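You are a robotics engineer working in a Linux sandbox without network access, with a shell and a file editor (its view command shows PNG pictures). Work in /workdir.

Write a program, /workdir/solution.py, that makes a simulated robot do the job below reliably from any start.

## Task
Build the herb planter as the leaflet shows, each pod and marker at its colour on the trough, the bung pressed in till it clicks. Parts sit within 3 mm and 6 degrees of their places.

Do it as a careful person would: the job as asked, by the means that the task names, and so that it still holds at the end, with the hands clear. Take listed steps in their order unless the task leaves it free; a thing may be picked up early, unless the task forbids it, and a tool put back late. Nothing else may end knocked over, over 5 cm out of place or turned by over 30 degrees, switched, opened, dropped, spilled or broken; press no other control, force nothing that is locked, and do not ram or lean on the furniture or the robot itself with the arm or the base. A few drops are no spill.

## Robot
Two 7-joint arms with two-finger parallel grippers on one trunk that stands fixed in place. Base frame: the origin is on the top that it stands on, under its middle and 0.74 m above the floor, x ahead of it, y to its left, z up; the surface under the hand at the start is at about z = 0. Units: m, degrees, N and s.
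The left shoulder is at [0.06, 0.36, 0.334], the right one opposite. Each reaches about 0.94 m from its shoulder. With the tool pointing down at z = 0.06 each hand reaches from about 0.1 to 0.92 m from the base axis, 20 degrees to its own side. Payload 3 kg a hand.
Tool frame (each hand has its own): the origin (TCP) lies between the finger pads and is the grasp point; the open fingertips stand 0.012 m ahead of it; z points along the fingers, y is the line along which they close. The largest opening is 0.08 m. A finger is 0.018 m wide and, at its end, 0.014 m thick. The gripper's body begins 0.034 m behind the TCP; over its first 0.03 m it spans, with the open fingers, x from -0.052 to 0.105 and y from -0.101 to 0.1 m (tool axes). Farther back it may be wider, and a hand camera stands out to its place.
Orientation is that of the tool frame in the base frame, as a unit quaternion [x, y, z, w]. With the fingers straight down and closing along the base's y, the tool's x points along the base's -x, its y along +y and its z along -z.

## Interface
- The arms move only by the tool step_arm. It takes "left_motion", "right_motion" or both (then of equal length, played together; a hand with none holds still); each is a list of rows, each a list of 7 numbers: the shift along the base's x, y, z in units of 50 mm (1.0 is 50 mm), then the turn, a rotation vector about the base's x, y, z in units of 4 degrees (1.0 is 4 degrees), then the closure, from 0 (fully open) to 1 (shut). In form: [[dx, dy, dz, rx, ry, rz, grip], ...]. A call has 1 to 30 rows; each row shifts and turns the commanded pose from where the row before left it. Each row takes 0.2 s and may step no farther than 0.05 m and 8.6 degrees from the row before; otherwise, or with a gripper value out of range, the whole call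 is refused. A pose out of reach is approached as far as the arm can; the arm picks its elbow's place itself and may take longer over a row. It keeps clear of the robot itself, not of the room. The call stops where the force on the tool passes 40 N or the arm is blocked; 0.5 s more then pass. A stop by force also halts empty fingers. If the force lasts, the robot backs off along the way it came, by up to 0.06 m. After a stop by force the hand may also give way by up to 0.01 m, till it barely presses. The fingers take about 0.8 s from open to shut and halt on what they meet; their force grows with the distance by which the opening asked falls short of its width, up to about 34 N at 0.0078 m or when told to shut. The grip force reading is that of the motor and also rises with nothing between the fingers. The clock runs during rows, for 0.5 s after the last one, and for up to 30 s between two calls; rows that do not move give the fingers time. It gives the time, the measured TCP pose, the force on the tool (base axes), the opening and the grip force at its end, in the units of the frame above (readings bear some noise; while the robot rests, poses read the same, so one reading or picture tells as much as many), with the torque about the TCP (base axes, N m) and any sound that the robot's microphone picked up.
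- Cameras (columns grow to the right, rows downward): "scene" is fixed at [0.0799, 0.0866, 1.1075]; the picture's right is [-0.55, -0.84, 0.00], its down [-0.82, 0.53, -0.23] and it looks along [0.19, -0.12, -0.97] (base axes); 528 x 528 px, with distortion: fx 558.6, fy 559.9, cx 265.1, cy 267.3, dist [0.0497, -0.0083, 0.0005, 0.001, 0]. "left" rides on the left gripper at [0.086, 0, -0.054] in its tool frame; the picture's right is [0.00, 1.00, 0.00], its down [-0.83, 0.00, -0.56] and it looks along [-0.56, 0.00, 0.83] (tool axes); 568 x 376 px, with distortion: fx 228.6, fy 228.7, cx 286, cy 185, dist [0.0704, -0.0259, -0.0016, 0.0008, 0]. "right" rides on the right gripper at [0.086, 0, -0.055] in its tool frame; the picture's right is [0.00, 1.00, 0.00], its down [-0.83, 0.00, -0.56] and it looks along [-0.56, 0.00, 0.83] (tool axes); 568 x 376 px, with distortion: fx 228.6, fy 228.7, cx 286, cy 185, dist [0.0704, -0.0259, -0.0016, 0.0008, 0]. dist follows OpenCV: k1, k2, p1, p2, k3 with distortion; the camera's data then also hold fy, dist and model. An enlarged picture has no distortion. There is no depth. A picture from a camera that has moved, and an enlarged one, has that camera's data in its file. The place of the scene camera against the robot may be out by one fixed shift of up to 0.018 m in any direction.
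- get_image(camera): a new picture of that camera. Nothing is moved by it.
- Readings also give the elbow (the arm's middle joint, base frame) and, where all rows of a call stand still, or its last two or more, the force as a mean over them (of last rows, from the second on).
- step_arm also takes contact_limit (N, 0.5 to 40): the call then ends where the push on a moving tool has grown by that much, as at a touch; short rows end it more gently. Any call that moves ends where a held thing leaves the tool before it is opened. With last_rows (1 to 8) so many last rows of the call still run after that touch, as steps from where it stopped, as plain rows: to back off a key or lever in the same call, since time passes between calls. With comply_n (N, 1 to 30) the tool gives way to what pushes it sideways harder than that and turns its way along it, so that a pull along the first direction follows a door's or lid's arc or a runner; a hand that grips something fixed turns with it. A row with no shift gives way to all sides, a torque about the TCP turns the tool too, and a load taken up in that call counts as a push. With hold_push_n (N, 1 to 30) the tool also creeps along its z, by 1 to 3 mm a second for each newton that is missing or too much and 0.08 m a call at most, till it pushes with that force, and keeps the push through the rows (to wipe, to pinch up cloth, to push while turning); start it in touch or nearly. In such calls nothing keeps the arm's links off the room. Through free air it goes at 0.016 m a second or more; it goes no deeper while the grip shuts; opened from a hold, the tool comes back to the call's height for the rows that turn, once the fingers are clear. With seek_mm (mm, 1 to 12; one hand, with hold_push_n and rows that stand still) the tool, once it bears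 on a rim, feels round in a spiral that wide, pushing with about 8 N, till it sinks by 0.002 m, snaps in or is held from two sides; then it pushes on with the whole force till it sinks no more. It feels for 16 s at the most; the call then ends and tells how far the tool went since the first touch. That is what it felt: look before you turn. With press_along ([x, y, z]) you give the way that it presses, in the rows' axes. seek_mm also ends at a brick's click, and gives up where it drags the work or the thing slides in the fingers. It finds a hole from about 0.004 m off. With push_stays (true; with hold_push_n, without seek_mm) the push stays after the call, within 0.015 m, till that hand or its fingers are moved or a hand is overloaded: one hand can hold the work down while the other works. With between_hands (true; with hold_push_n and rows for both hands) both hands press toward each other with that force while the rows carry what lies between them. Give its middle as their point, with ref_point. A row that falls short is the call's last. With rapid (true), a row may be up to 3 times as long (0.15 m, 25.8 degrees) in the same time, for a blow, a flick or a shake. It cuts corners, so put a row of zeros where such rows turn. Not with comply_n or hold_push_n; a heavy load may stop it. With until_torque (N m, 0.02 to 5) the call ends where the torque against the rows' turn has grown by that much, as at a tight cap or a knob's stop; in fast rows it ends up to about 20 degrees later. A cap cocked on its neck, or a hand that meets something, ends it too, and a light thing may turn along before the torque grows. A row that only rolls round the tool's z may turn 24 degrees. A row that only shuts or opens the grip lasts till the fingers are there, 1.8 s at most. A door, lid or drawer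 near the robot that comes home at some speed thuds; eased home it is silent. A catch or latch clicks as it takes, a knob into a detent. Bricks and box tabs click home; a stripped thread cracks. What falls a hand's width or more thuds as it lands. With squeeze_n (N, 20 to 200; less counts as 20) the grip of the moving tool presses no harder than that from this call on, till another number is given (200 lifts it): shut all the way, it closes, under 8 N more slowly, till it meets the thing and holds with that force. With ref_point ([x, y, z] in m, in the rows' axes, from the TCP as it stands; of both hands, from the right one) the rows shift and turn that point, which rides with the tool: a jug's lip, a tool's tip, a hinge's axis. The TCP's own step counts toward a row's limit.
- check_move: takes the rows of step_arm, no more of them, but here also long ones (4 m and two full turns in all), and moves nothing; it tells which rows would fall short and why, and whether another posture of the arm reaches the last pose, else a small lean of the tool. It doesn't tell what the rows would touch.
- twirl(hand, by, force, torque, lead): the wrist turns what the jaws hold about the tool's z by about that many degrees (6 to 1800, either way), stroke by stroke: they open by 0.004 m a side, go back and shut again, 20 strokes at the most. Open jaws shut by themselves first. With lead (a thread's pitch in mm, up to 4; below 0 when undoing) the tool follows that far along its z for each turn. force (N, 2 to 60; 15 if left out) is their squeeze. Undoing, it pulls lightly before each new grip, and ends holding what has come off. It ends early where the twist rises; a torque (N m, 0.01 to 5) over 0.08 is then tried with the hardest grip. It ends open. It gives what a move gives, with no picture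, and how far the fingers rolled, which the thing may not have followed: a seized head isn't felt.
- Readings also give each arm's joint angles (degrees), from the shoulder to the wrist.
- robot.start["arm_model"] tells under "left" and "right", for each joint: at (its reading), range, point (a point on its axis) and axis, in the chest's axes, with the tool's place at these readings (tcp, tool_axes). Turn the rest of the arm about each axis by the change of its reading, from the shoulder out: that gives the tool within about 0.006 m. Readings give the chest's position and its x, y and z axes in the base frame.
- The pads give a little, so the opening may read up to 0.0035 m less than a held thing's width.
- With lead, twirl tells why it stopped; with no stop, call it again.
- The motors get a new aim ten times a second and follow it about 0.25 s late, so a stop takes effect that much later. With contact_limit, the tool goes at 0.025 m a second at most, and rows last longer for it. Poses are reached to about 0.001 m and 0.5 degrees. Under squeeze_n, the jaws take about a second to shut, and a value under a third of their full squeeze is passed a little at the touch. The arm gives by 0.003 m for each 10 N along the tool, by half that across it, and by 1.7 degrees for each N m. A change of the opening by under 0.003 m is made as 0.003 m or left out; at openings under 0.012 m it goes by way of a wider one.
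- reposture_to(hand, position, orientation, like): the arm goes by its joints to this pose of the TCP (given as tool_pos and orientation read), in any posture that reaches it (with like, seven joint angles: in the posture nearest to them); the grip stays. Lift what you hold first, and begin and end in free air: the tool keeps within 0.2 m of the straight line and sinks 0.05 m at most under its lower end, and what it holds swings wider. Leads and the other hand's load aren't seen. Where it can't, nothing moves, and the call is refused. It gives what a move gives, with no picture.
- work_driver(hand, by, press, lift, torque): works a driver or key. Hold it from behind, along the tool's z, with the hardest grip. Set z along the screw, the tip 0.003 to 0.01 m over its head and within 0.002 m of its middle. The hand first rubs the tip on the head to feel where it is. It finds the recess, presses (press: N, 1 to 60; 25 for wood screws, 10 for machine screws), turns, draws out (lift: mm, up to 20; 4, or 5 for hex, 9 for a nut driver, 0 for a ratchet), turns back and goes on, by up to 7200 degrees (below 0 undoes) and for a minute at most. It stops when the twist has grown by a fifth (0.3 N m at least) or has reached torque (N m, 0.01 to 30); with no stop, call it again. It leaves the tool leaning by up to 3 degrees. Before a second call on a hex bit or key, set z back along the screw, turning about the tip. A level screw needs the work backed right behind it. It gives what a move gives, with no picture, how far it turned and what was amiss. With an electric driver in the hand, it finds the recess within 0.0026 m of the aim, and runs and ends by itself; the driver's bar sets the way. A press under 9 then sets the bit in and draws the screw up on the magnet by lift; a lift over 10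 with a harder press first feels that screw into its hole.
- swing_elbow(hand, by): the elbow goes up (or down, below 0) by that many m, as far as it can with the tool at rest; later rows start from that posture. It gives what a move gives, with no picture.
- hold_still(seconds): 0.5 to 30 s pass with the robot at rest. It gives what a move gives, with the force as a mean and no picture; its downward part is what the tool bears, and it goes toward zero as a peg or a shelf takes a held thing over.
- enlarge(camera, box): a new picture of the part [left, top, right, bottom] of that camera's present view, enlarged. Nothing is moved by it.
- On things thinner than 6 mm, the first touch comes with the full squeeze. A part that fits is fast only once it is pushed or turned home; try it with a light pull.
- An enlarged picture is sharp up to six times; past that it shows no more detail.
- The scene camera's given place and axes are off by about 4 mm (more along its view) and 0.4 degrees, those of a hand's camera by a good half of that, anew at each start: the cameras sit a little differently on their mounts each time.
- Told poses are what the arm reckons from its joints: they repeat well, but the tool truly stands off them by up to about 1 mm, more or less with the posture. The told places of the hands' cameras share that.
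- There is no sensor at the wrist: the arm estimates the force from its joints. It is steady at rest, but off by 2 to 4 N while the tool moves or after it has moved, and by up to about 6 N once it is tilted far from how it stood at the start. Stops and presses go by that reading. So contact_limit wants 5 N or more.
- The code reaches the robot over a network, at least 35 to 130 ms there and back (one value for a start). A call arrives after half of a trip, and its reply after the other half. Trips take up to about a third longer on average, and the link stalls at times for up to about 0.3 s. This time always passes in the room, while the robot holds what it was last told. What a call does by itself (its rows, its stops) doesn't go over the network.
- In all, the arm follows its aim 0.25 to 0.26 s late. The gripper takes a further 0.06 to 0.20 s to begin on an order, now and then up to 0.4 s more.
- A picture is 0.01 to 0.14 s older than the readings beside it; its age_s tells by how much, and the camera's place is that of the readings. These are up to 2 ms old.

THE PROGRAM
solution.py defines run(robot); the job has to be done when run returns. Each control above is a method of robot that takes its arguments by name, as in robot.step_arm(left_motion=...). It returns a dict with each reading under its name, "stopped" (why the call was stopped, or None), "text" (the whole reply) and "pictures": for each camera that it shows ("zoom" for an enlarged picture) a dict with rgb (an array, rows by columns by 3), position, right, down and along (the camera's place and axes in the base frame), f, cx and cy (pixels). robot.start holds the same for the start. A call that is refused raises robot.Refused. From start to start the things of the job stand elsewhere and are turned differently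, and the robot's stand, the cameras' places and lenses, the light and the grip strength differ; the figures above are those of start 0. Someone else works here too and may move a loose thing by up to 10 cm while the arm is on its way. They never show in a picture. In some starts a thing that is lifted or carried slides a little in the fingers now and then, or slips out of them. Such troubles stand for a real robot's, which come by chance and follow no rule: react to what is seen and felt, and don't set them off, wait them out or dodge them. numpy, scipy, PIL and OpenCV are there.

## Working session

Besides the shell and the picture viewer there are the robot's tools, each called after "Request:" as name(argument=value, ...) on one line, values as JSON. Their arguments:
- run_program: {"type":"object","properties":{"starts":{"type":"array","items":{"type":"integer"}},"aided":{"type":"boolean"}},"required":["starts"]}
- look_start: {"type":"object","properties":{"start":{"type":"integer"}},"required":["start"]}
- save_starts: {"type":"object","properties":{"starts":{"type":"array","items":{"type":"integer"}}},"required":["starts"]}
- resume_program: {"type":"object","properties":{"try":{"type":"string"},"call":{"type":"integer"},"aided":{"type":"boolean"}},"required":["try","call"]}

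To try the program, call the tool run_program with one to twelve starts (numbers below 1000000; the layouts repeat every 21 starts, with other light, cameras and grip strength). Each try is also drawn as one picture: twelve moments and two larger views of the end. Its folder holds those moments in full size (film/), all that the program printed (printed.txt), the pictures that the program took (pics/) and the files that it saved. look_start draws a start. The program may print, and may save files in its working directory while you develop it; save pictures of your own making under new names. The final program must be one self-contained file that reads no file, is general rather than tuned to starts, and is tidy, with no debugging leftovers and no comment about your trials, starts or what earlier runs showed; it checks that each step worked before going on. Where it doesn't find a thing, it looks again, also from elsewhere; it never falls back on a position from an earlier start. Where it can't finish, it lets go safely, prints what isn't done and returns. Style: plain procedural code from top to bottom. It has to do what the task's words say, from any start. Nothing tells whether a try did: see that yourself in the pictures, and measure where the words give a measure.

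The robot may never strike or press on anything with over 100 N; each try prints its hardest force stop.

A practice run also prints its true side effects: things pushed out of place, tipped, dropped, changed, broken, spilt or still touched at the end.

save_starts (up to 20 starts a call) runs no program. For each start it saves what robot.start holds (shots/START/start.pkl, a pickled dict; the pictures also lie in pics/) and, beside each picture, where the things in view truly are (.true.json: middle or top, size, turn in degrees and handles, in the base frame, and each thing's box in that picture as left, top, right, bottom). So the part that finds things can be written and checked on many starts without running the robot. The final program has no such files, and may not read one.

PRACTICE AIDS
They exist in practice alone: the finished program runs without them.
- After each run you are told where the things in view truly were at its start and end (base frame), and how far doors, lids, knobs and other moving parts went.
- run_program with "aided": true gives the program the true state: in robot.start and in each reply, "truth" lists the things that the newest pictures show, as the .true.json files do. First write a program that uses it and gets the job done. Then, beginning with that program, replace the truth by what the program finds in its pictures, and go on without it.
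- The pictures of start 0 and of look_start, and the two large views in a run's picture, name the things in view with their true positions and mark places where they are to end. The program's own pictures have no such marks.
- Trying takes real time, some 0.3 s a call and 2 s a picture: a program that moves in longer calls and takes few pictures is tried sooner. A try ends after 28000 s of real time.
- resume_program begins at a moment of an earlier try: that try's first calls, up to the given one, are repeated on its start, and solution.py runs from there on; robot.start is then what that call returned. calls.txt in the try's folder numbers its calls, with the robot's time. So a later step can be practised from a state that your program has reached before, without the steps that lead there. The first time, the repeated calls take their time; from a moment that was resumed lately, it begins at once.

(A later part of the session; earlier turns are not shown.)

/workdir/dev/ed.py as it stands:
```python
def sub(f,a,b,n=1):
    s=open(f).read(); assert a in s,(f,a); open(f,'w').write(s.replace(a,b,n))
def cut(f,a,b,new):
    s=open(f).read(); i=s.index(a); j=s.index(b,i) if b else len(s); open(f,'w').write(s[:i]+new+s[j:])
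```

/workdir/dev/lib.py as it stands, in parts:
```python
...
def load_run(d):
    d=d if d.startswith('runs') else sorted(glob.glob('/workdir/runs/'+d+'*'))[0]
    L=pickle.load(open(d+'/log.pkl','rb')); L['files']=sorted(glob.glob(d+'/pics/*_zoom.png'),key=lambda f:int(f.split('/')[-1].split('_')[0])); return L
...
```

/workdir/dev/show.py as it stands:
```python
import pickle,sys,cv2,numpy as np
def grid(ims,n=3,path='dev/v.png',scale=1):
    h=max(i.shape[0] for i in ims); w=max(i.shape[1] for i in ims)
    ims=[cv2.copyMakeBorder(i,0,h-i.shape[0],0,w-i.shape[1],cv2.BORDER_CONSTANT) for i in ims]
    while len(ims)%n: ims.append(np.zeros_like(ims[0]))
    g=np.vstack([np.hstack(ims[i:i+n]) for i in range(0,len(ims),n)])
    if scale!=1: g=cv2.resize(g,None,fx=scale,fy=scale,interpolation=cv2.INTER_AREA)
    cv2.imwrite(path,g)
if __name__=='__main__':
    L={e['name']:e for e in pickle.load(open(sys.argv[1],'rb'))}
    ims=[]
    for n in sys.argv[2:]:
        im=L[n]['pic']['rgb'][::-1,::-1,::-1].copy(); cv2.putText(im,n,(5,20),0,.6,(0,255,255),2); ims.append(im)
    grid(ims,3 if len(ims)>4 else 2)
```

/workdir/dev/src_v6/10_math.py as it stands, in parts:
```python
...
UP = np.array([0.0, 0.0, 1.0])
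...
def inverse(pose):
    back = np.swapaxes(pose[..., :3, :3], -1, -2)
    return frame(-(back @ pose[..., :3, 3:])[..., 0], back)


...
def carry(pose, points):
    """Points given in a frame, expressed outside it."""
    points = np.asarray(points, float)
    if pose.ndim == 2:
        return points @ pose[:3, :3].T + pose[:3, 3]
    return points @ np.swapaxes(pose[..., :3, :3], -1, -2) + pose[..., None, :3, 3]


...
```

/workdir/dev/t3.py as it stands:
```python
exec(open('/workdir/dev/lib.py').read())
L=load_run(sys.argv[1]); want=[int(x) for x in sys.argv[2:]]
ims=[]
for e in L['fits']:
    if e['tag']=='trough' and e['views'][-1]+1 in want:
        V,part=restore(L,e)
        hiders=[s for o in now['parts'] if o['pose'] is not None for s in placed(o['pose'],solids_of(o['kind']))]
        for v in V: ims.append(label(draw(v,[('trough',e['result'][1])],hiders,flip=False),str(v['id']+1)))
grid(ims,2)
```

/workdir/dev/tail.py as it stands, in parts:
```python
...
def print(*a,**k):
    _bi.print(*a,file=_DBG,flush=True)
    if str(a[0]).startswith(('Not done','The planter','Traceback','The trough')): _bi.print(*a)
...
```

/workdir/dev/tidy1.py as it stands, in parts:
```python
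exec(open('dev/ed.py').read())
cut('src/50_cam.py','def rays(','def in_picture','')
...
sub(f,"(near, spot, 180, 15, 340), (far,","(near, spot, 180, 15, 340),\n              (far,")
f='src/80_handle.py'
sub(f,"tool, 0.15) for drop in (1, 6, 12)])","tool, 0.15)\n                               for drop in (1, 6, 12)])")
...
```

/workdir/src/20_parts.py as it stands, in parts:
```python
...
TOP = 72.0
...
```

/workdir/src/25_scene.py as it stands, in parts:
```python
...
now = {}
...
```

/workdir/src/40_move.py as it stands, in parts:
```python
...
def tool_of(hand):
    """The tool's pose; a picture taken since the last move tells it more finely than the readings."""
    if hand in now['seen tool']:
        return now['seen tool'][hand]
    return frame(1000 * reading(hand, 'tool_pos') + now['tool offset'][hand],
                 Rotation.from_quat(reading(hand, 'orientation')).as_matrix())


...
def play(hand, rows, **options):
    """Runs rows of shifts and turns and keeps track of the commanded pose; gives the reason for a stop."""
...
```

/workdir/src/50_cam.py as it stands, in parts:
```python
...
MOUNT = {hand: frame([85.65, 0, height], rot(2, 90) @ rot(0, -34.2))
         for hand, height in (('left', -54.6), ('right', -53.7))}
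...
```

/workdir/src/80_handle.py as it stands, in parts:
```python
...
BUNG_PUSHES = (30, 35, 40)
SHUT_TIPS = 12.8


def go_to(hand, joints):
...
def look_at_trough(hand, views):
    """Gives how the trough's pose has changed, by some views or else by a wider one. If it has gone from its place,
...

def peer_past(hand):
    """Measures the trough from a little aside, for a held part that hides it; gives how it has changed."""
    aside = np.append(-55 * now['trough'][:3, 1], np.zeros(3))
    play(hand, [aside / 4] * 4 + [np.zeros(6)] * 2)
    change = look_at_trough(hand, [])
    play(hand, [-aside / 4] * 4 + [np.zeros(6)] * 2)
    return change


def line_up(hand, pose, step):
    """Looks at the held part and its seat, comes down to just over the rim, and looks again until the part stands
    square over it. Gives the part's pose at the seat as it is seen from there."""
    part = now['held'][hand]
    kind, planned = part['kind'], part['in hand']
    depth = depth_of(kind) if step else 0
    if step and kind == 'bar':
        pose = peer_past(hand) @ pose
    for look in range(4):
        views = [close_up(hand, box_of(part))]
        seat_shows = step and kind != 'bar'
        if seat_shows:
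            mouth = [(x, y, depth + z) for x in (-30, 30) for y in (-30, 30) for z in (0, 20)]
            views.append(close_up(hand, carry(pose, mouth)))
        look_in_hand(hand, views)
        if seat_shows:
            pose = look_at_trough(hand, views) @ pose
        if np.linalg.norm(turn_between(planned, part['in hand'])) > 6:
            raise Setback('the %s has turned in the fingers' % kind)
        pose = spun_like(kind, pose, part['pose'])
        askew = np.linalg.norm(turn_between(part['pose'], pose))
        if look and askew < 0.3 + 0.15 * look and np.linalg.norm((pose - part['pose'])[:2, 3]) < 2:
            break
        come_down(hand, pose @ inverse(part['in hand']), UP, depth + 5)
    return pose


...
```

View /workdir/dev/v.png

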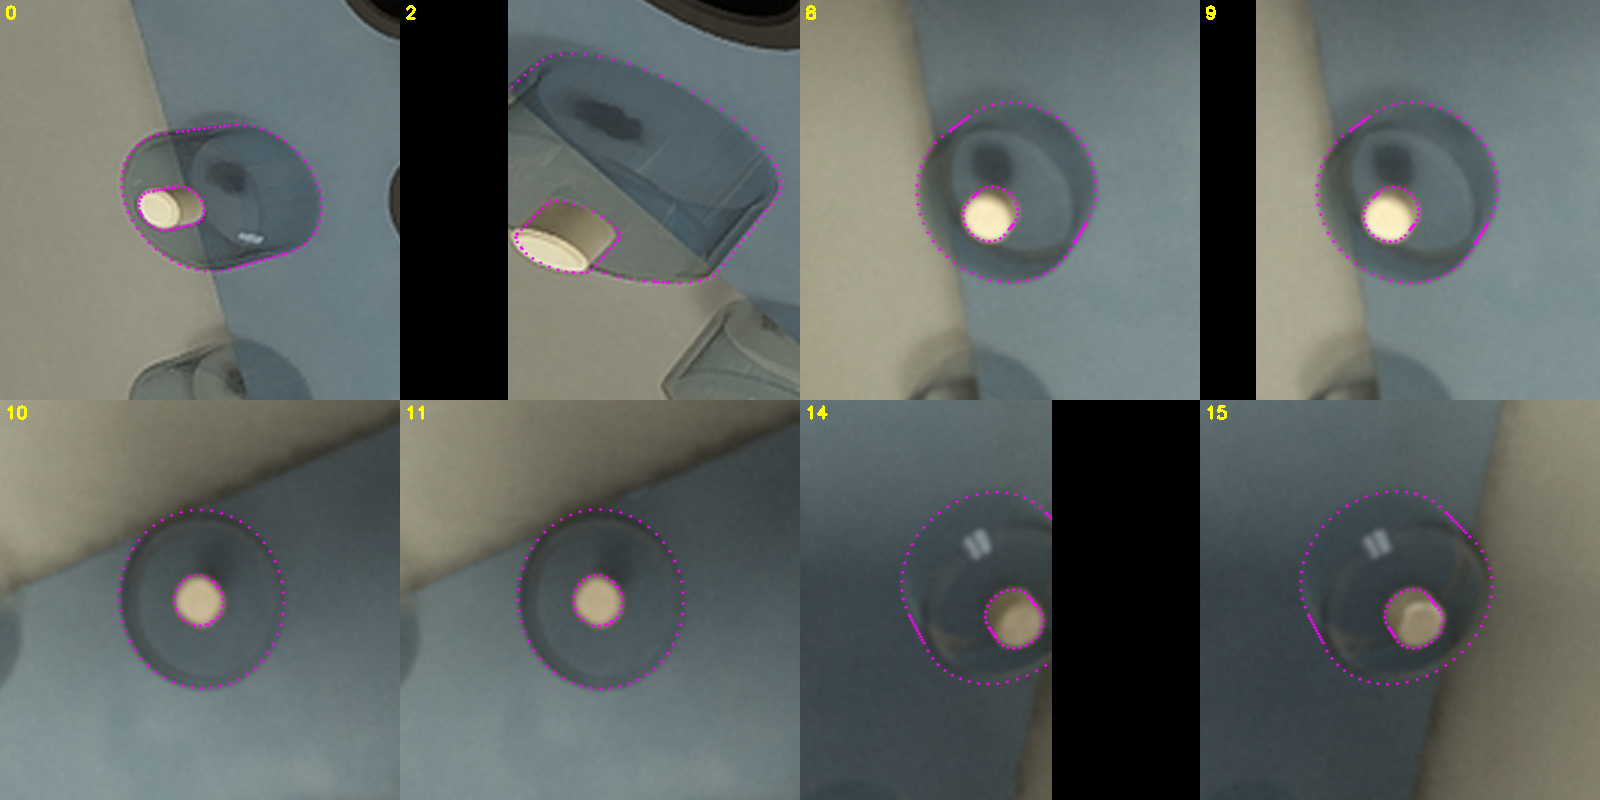

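```bash
cd /workdir; sed -i "s/e\['tag'\]=='trough' and e\['views'\]\[-1\]/e['tag']=='trough' and e['views'] and e['views'][-1]/" dev/t3.py; python3 dev/t3.py 034_start46 135 137 139
```

```text
(no output)
```

View /workdir/dev/v.png

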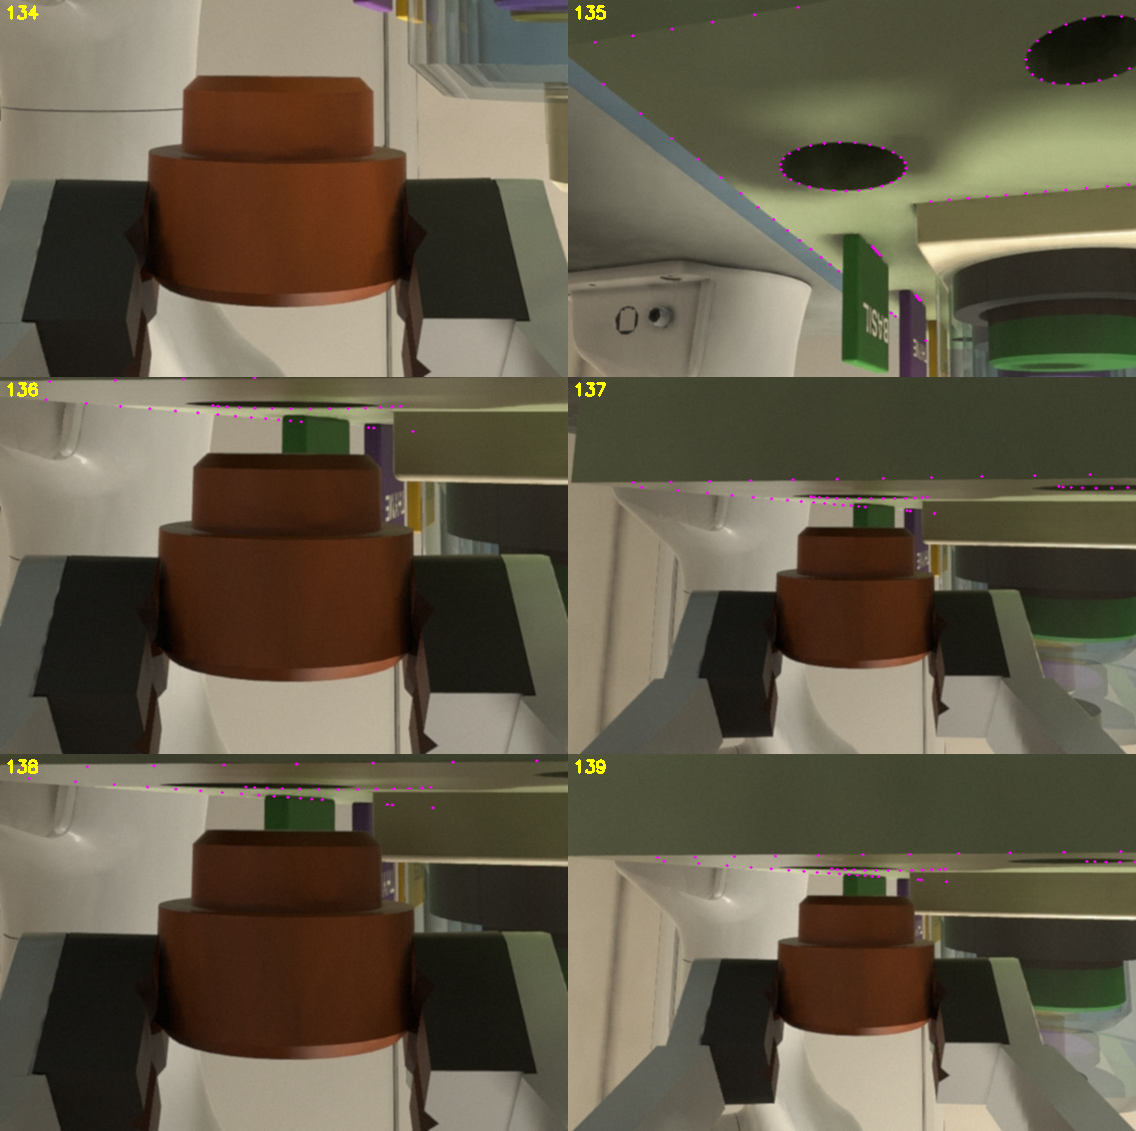

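```bash
cd /workdir; cat > dev/t4.py <<'P'
exec(open('/workdir/dev/lib.py').read())
rows=[]
for d in sorted(glob.glob('runs/03[0-4]_*')):
    try: L=load_run(d)
    except Exception: continue
    for e in L['fits']:
        if e['tag']=='trough' and e['views'] and e['pose'] is not None:
            h=L['views'][e['views'][-1]]['told'][2,3]-TOP
            p=np.array([*e['pose'][:2,3],TOP]); m=carry(e['result'][1]@inverse(e['prior']),p)-p
            rows.append((h,np.hypot(*m[:2]),m[2],d[5:],e['kind'],e['views'][-1]+1))
H=np.array([r[:3] for r in rows])
for a,b in zip((-50,15,30,45,60,80,110),(15,30,45,60,80,110,900)):
    s=H[(H[:,0]>=a)&(H[:,0]<b)]
    if len(s): print(a,b,len(s),'xy med %.1f 90%% %.1f max %.1f  z rms %.1f'%(np.median(s[:,1]),np.percentile(s[:,1],90),s[:,1].max(),np.sqrt((s[:,2]**2).mean())))
for r in sorted(rows)[:45]: print('%.0f %.1f %.1f'%r[:3],*r[3:])
P
python3 dev/t4.py; sed -n 150,165p runs/034_start49/debug.txt | cut -c1-200;  sed -n 8,20p runs/034_start49/debug.txt | cut -c1-200
```

```text
-50 15 8 xy med 3.5 90% 4.9 max 6.0  z rms 0.2
15 30 1 xy med 0.4 90% 0.4 max 0.4  z rms 0.0
30 45 7 xy med 0.5 90% 1.4 max 2.2  z rms 1.1
45 60 18 xy med 0.3 90% 2.4 max 4.8  z rms 0.4
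60 80 88 xy med 0.2 90% 0.5 max 2.8  z rms 0.2
80 110 563 xy med 0.3 90% 1.1 max 8.7  z rms 0.4
110 900 2263 xy med 0.3 90% 1.5 max 7.1  z rms 0.6
-13 0.7 -0.0 032_start38 bung 126
1 0.0 0.3 032_start25 bung 143
5 6.0 -0.2 034_start46 bung 139
6 2.7 0.3 034_start46 bung 137
6 3.8 0.3 034_start46 bung 141
7 4.4 -0.3 034_start46 bung 154
7 3.9 0.1 034_start46 bung 152
7 3.2 0.1 034_start46 bung 150
29 0.4 -0.0 032_start29 bung 139
40 0.2 0.2 033_start35 yellow pod 71
40 0.9 0.6 032_start30 yellow pod 74
40 0.3 0.0 034_start30 yellow pod 76
41 0.1 0.2 034_start51 yellow pod 74
41 0.5 -0.2 033_start30 yellow pod 86
43 0.8 2.3 032_start25 bung 141
45 2.2 1.7 034_start46 bung 135
49 0.0 0.0 034_start46 bung 143
49 0.0 0.0 034_start46 bung 144
49 2.1 -1.6 032_start38 bung 124
52 4.8 -0.6 034_start46 bung 148
53 0.1 0.0 030_start18 dome 89
53 0.0 0.0 033_start39 dome 89
53 0.7 0.4 033_start39 dome 90
53 0.0 -0.0 031_start18 dome 87
54 0.2 0.0 031_start18 dome 88
54 0.2 -0.1 032_start33 yellow pod 77
55 0.7 -0.6 030_start18 dome 90
56 1.2 -0.3 034_start46 dome 95
57 3.0 0.1 034_start46 dome 97
57 1.2 0.0 034_start46 dome 99
57 0.3 0.0 031_start18 dome 89
58 0.1 -0.1 033_start39 dome 91
58 0.2 0.2 034_start48 basket 44
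60 0.4 0.1 033_start39 yellow marker 115
60 2.8 -0.2 034_start46 dome 100
61 0.1 -0.1 033_start39 yellow marker 117
61 0.4 0.1 032_start27 basket 50
61 0.1 -0.1 031_start18 yellow marker 113
62 0.2 -0.3 031_start18 yellow marker 115
63 1.5 -0.1 032_start30 yellow pod 73
64 0.1 -0.1 034_start30 yellow pod 75
64 0.0 0.0 033_start35 yellow pod 69
64 0.5 0.5 033_start35 yellow pod 70
65 0.3 -0.2 033_start30 yellow pod 85
66 0.3 -0.2 034_start51 yellow pod 73
[ 620 105]    in hand 0.59 bottom [-0.37  0.47  0.11] top [0.09 0.42 0.11] turn [-0.06 -0.58 -0.14] 
[ 620 105]    trough 0.62 [ 1.2   0.37  0.48 -0.  ]
[ 624 107]    in hand 0.69 bottom [ 0.17 -0.06 -0.06] top [ 0.18 -0.01 -0.06] turn [ 0.06 -0.01  0.14] 
[ 624 107]    trough 0.58 [-0.01  0.41 -0.12 -0.01]
[ 628 107]      stopped: stopped in row 11 (left hand): touch 
[ 628 107]    sink left 16.3 F [ 0.8 -0.1  3.1] off [ 0.12 -0.24] at [  0.3  -38.88  72.3 ] open 33.7
[ 630 107]    push moved [ 0.  -0.1 -0.1] F [-0.4  2.1  9.7]
[ 631 107]      stopped: stopped in row 5 (left hand): touch 
[ 631 107]    sink left 15.9 F [0.8 0.6 2.6] off [0.3 0. ] at [  0.4  -38.58  71.9 ] open 33.7
[ 644 107]      stopped: None {'the left tool went since the first touch': [-0.0073, 0.0012, -0.0008]}
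[ 644 107]    push moved [ -7.3   1.1 -15.6] F [ 6.8 -7.9  9.7]
[ 646 107]    sink left 0.3 F [ 6.4 -5.1 12.2] off [-0.1  0.4] at [ -0.38 -45.71  56.3 ] open 33.7
[ 650 108]    trough 0.53 [-0.03 -0.66 -0.23 -0.03]
[ 650 108]    confirm 0.69 [-0.99 -1.44  0.63 -1.54  0.12 -0.28] 
[ 650 108] == yellow marker: right cost 25 lean 23 yaw 0 at [254. 146.  12.   0. -90.]  (1s)
[ 667 109]    refit 0.49 (was 0.52) [ 0.74  0.14 -1.38] tilt 0.0 free 0.49/0.6
[ 105  20]    trough 0.64 [ 0.25  1.04 -0.17  0.01]
[ 109  22]    in hand 0.63 bottom [ 0.18 -0.05 -0.21] top [ 0.12 -0.04 -0.21] turn [0.05 0.21 0.08] 
[ 109  22]    trough 0.64 [0.18 0.1  0.25 0.01]
[ 113  22]      stopped: stopped in row 11 (left hand): touch 
[ 113  22]    sink left 5.4 F [-0.7  1.9  0.6] off [-0.65  0.1 ] at [-0.1   7.19 71.35] open 23.1
[ 115  22]    push moved [ 0.6 -0.6 -0.7] F [-1.1  5.   9.2]
[ 117  22]      stopped: stopped in row 5 (left hand): touch 
[ 117  22]    sink left 4.3 F [-0.3  2.8  2.2] off [0. 0.] at [ 0.53  7.71 70.3 ] open 23.1
[ 132  22]      stopped: stopped in row 3 (left hand): it sank and bears again, or is held from two sides {'the left tool went since the first touch': [-0.0002, 0.0039, -0.0012]}
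[ 132  22]    push moved [ 0.2  3.9 -5.7] F [0.4 3.3 1.2]
[ 134  22]    sink left -1.4 F [0.5 2.6 0.9] off [0.2 0. ] at [-3.31  8.58 64.83] open 23.1
[ 138  23]    trough 0.63 [-4.4  -0.02 -0.04  0.19]
[ 138  23]    confirm 0.76 [-0.29  0.53 -0.46 -0.46  0.02 -0.08] 
```

```bash
cd /workdir; python3 - <<'P'
exec(open('dev/ed.py').read())
f='src/80_handle.py'
cut(f,"def peer_past(","def line_up(",'''def peer_from(hand, offset):
    """Measures the trough from a little way off, where it shows better, and comes back; gives how it has changed."""
    row = np.append(offset, np.zeros(3)) / 4
    play(hand, [row] * 4 + [np.zeros(6)] * 2)
    change = look_at_trough(hand, [])
    play(hand, [-row] * 4 + [np.zeros(6)] * 2)
    return change


def eye_height(hand):
    return (tool_of(hand) @ MOUNT[hand])[2, 3]


''')
sub(f,"""        pose = peer_past(hand) @ pose
""","""        pose = peer_from(hand, -55 * now['trough'][:3, 1]) @ pose
    elif step and eye_height(hand) < LOW_EYE + 3:
        pose = peer_from(hand, (LOW_EYE + 45 - eye_height(hand)) * UP) @ pose
""")
sub(f,"seat_shows = step and kind != 'bar'\n","seat_shows = step and kind != 'bar' and eye_height(hand) > LOW_EYE\n")
sub(f,"""    square over it. Gives the part's pose at the seat as it is seen from there.\"\"\"""","""    square over it. Gives the part's pose at the seat as it is seen from there. The bar hides its seat, and a camera
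    that is nearly level with the trough's top cannot tell where a seat is, so these look from elsewhere first.\"\"\"""")
sub(f,"SHUT_TIPS = 12.8\n","SHUT_TIPS = 12.8\nLOW_EYE = TOP + 55\n")
P
dev/build.sh dev/tail.py; awk '/def look_at_trough/,/def sink/' src/80_handle.py; for s in 30 51; do grep -n "STAGE\|Setback\|would meet\|== basket" runs/034_start$s/debug.txt | cut -c1-210; done
```

```text
2402 lines
def look_at_trough(hand, views):
    """Gives how the trough's pose has changed, by some views or else by a wider one. If it has gone from its place,
    it is sought anew."""
    before, part = now['trough'], now['held'][hand]
    if not (track_trough(views, part) or track_trough([close_up(hand, carry(before, corners_of('trough')))], part)):
        regain_trough(hand)
        raise Setback('the trough was not where it had been')
    return now['trough'] @ inverse(before)


def peer_from(hand, offset):
    """Measures the trough from a little way off, where it shows better, and comes back; gives how it has changed."""
    row = np.append(offset, np.zeros(3)) / 4
    play(hand, [row] * 4 + [np.zeros(6)] * 2)
    change = look_at_trough(hand, [])
    play(hand, [-row] * 4 + [np.zeros(6)] * 2)
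    return change


def eye_height(hand):
    return (tool_of(hand) @ MOUNT[hand])[2, 3]


def line_up(hand, pose, step):
    """Looks at the held part and its seat, comes down to just over the rim, and looks again until the part stands
    square over it. Gives the part's pose at the seat as it is seen from there. The bar hides its seat, and a camera
    that is nearly level with the trough's top cannot tell where a seat is, so these look from elsewhere first."""
    part = now['held'][hand]
    kind, planned = part['kind'], part['in hand']
    depth = depth_of(kind) if step else 0
    if step and kind == 'bar':
        pose = peer_from(hand, -55 * now['trough'][:3, 1]) @ pose
    elif step and eye_height(hand) < LOW_EYE + 3:
        pose = peer_from(hand, (LOW_EYE + 45 - eye_height(hand)) * UP) @ pose
    for look in range(4):
        views = [close_up(hand, box_of(part))]
        seat_shows = step and kind != 'bar' and eye_height(hand) > LOW_EYE
        if seat_shows:
            mouth = [(x, y, depth + z) for x in (-30, 30) for y in (-30, 30) for z in (0, 20)]
            views.append(close_up(hand, carry(pose, mouth)))
        look_in_hand(hand, views)
        if seat_shows:
            pose = look_at_trough(hand, views) @ pose
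        if np.linalg.norm(turn_between(planned, part['in hand'])) > 6:
            raise Setback('the %s has turned in the fingers' % kind)
        pose = spun_like(kind, pose, part['pose'])
        askew = np.linalg.norm(turn_between(part['pose'], pose))
        if look and askew < 0.3 + 0.15 * look and np.linalg.norm((pose - part['pose'])[:2, 3]) < 2:
            break
        come_down(hand, pose @ inverse(part['in hand']), UP, depth + 5)
    return pose


def sink(hand, place):
18:[ 113  23] == basket: right cost 3 lean 0 yaw -140 at [ 457. -408.   10.    0.  100.]  (0s)
30:[ 153  30] == basket: right cost 11 lean 8 yaw 173 at [ 353. -409.    9.    0.   83.]  (1s)
42:[ 189  37] == basket: right cost 63 lean 50 yaw -160 at [ 210. -416.   16.   79.  -83.] STAGE (13s)
44:[ 209  38]      stopped: None {'right hand out of reach, approached as far as the arm can': "row 7 (row 7: the arm would meet the robot's body; short by 0.005 m and 0.0 degrees)"}
45:Setback: the right hand was held up on its way down.
46:[ 211  38] == basket: left cost 70 lean 11 yaw 7 at [ 208. -415.   16.   79.  -83.] STAGE (13s)
51:[ 240  38]      stopped: None {'left hand out of reach, approached as far as the arm can': 'row 4 (row 4: the arm would meet the other arm; short by 0.021 m and 3.0 degrees)'}
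53:Setback: the left arm found no free way.
54:[ 241  38] == basket: right cost 89 lean 44 yaw -164 at [ 208. -415.   16.   79.  -83.] STAGE (13s)
64:[ 304  44] == basket: right cost 23 lean 43 yaw -90 at [ 428. -407.   27.   80.   -0.]  (1s)
102:[ 415  65] == yellow pod: left cost 42 lean 19 yaw 2 at [203. -36.  14.  86. -88.] STAGE (16s)
18:[ 115  23] == basket: right cost 3 lean 0 yaw -144 at [ 456. -410.   10.    0.   66.]  (0s)
30:[ 155  30] == basket: right cost 11 lean 7 yaw 175 at [ 352. -411.   10.    0.  175.]  (1s)
41:[ 194  37] == basket: right cost 66 lean 43 yaw -163 at [ 208. -419.   16.   79.  -83.] STAGE (12s)
50:[ 258  42] == basket: right cost 23 lean 43 yaw -90 at [ 427. -408.   27.   80.   -0.]  (1s)
89:[ 373  63] == yellow pod: left cost 42 lean 19 yaw 2 at [201. -36.  14.  86. -88.] STAGE (18s)
```

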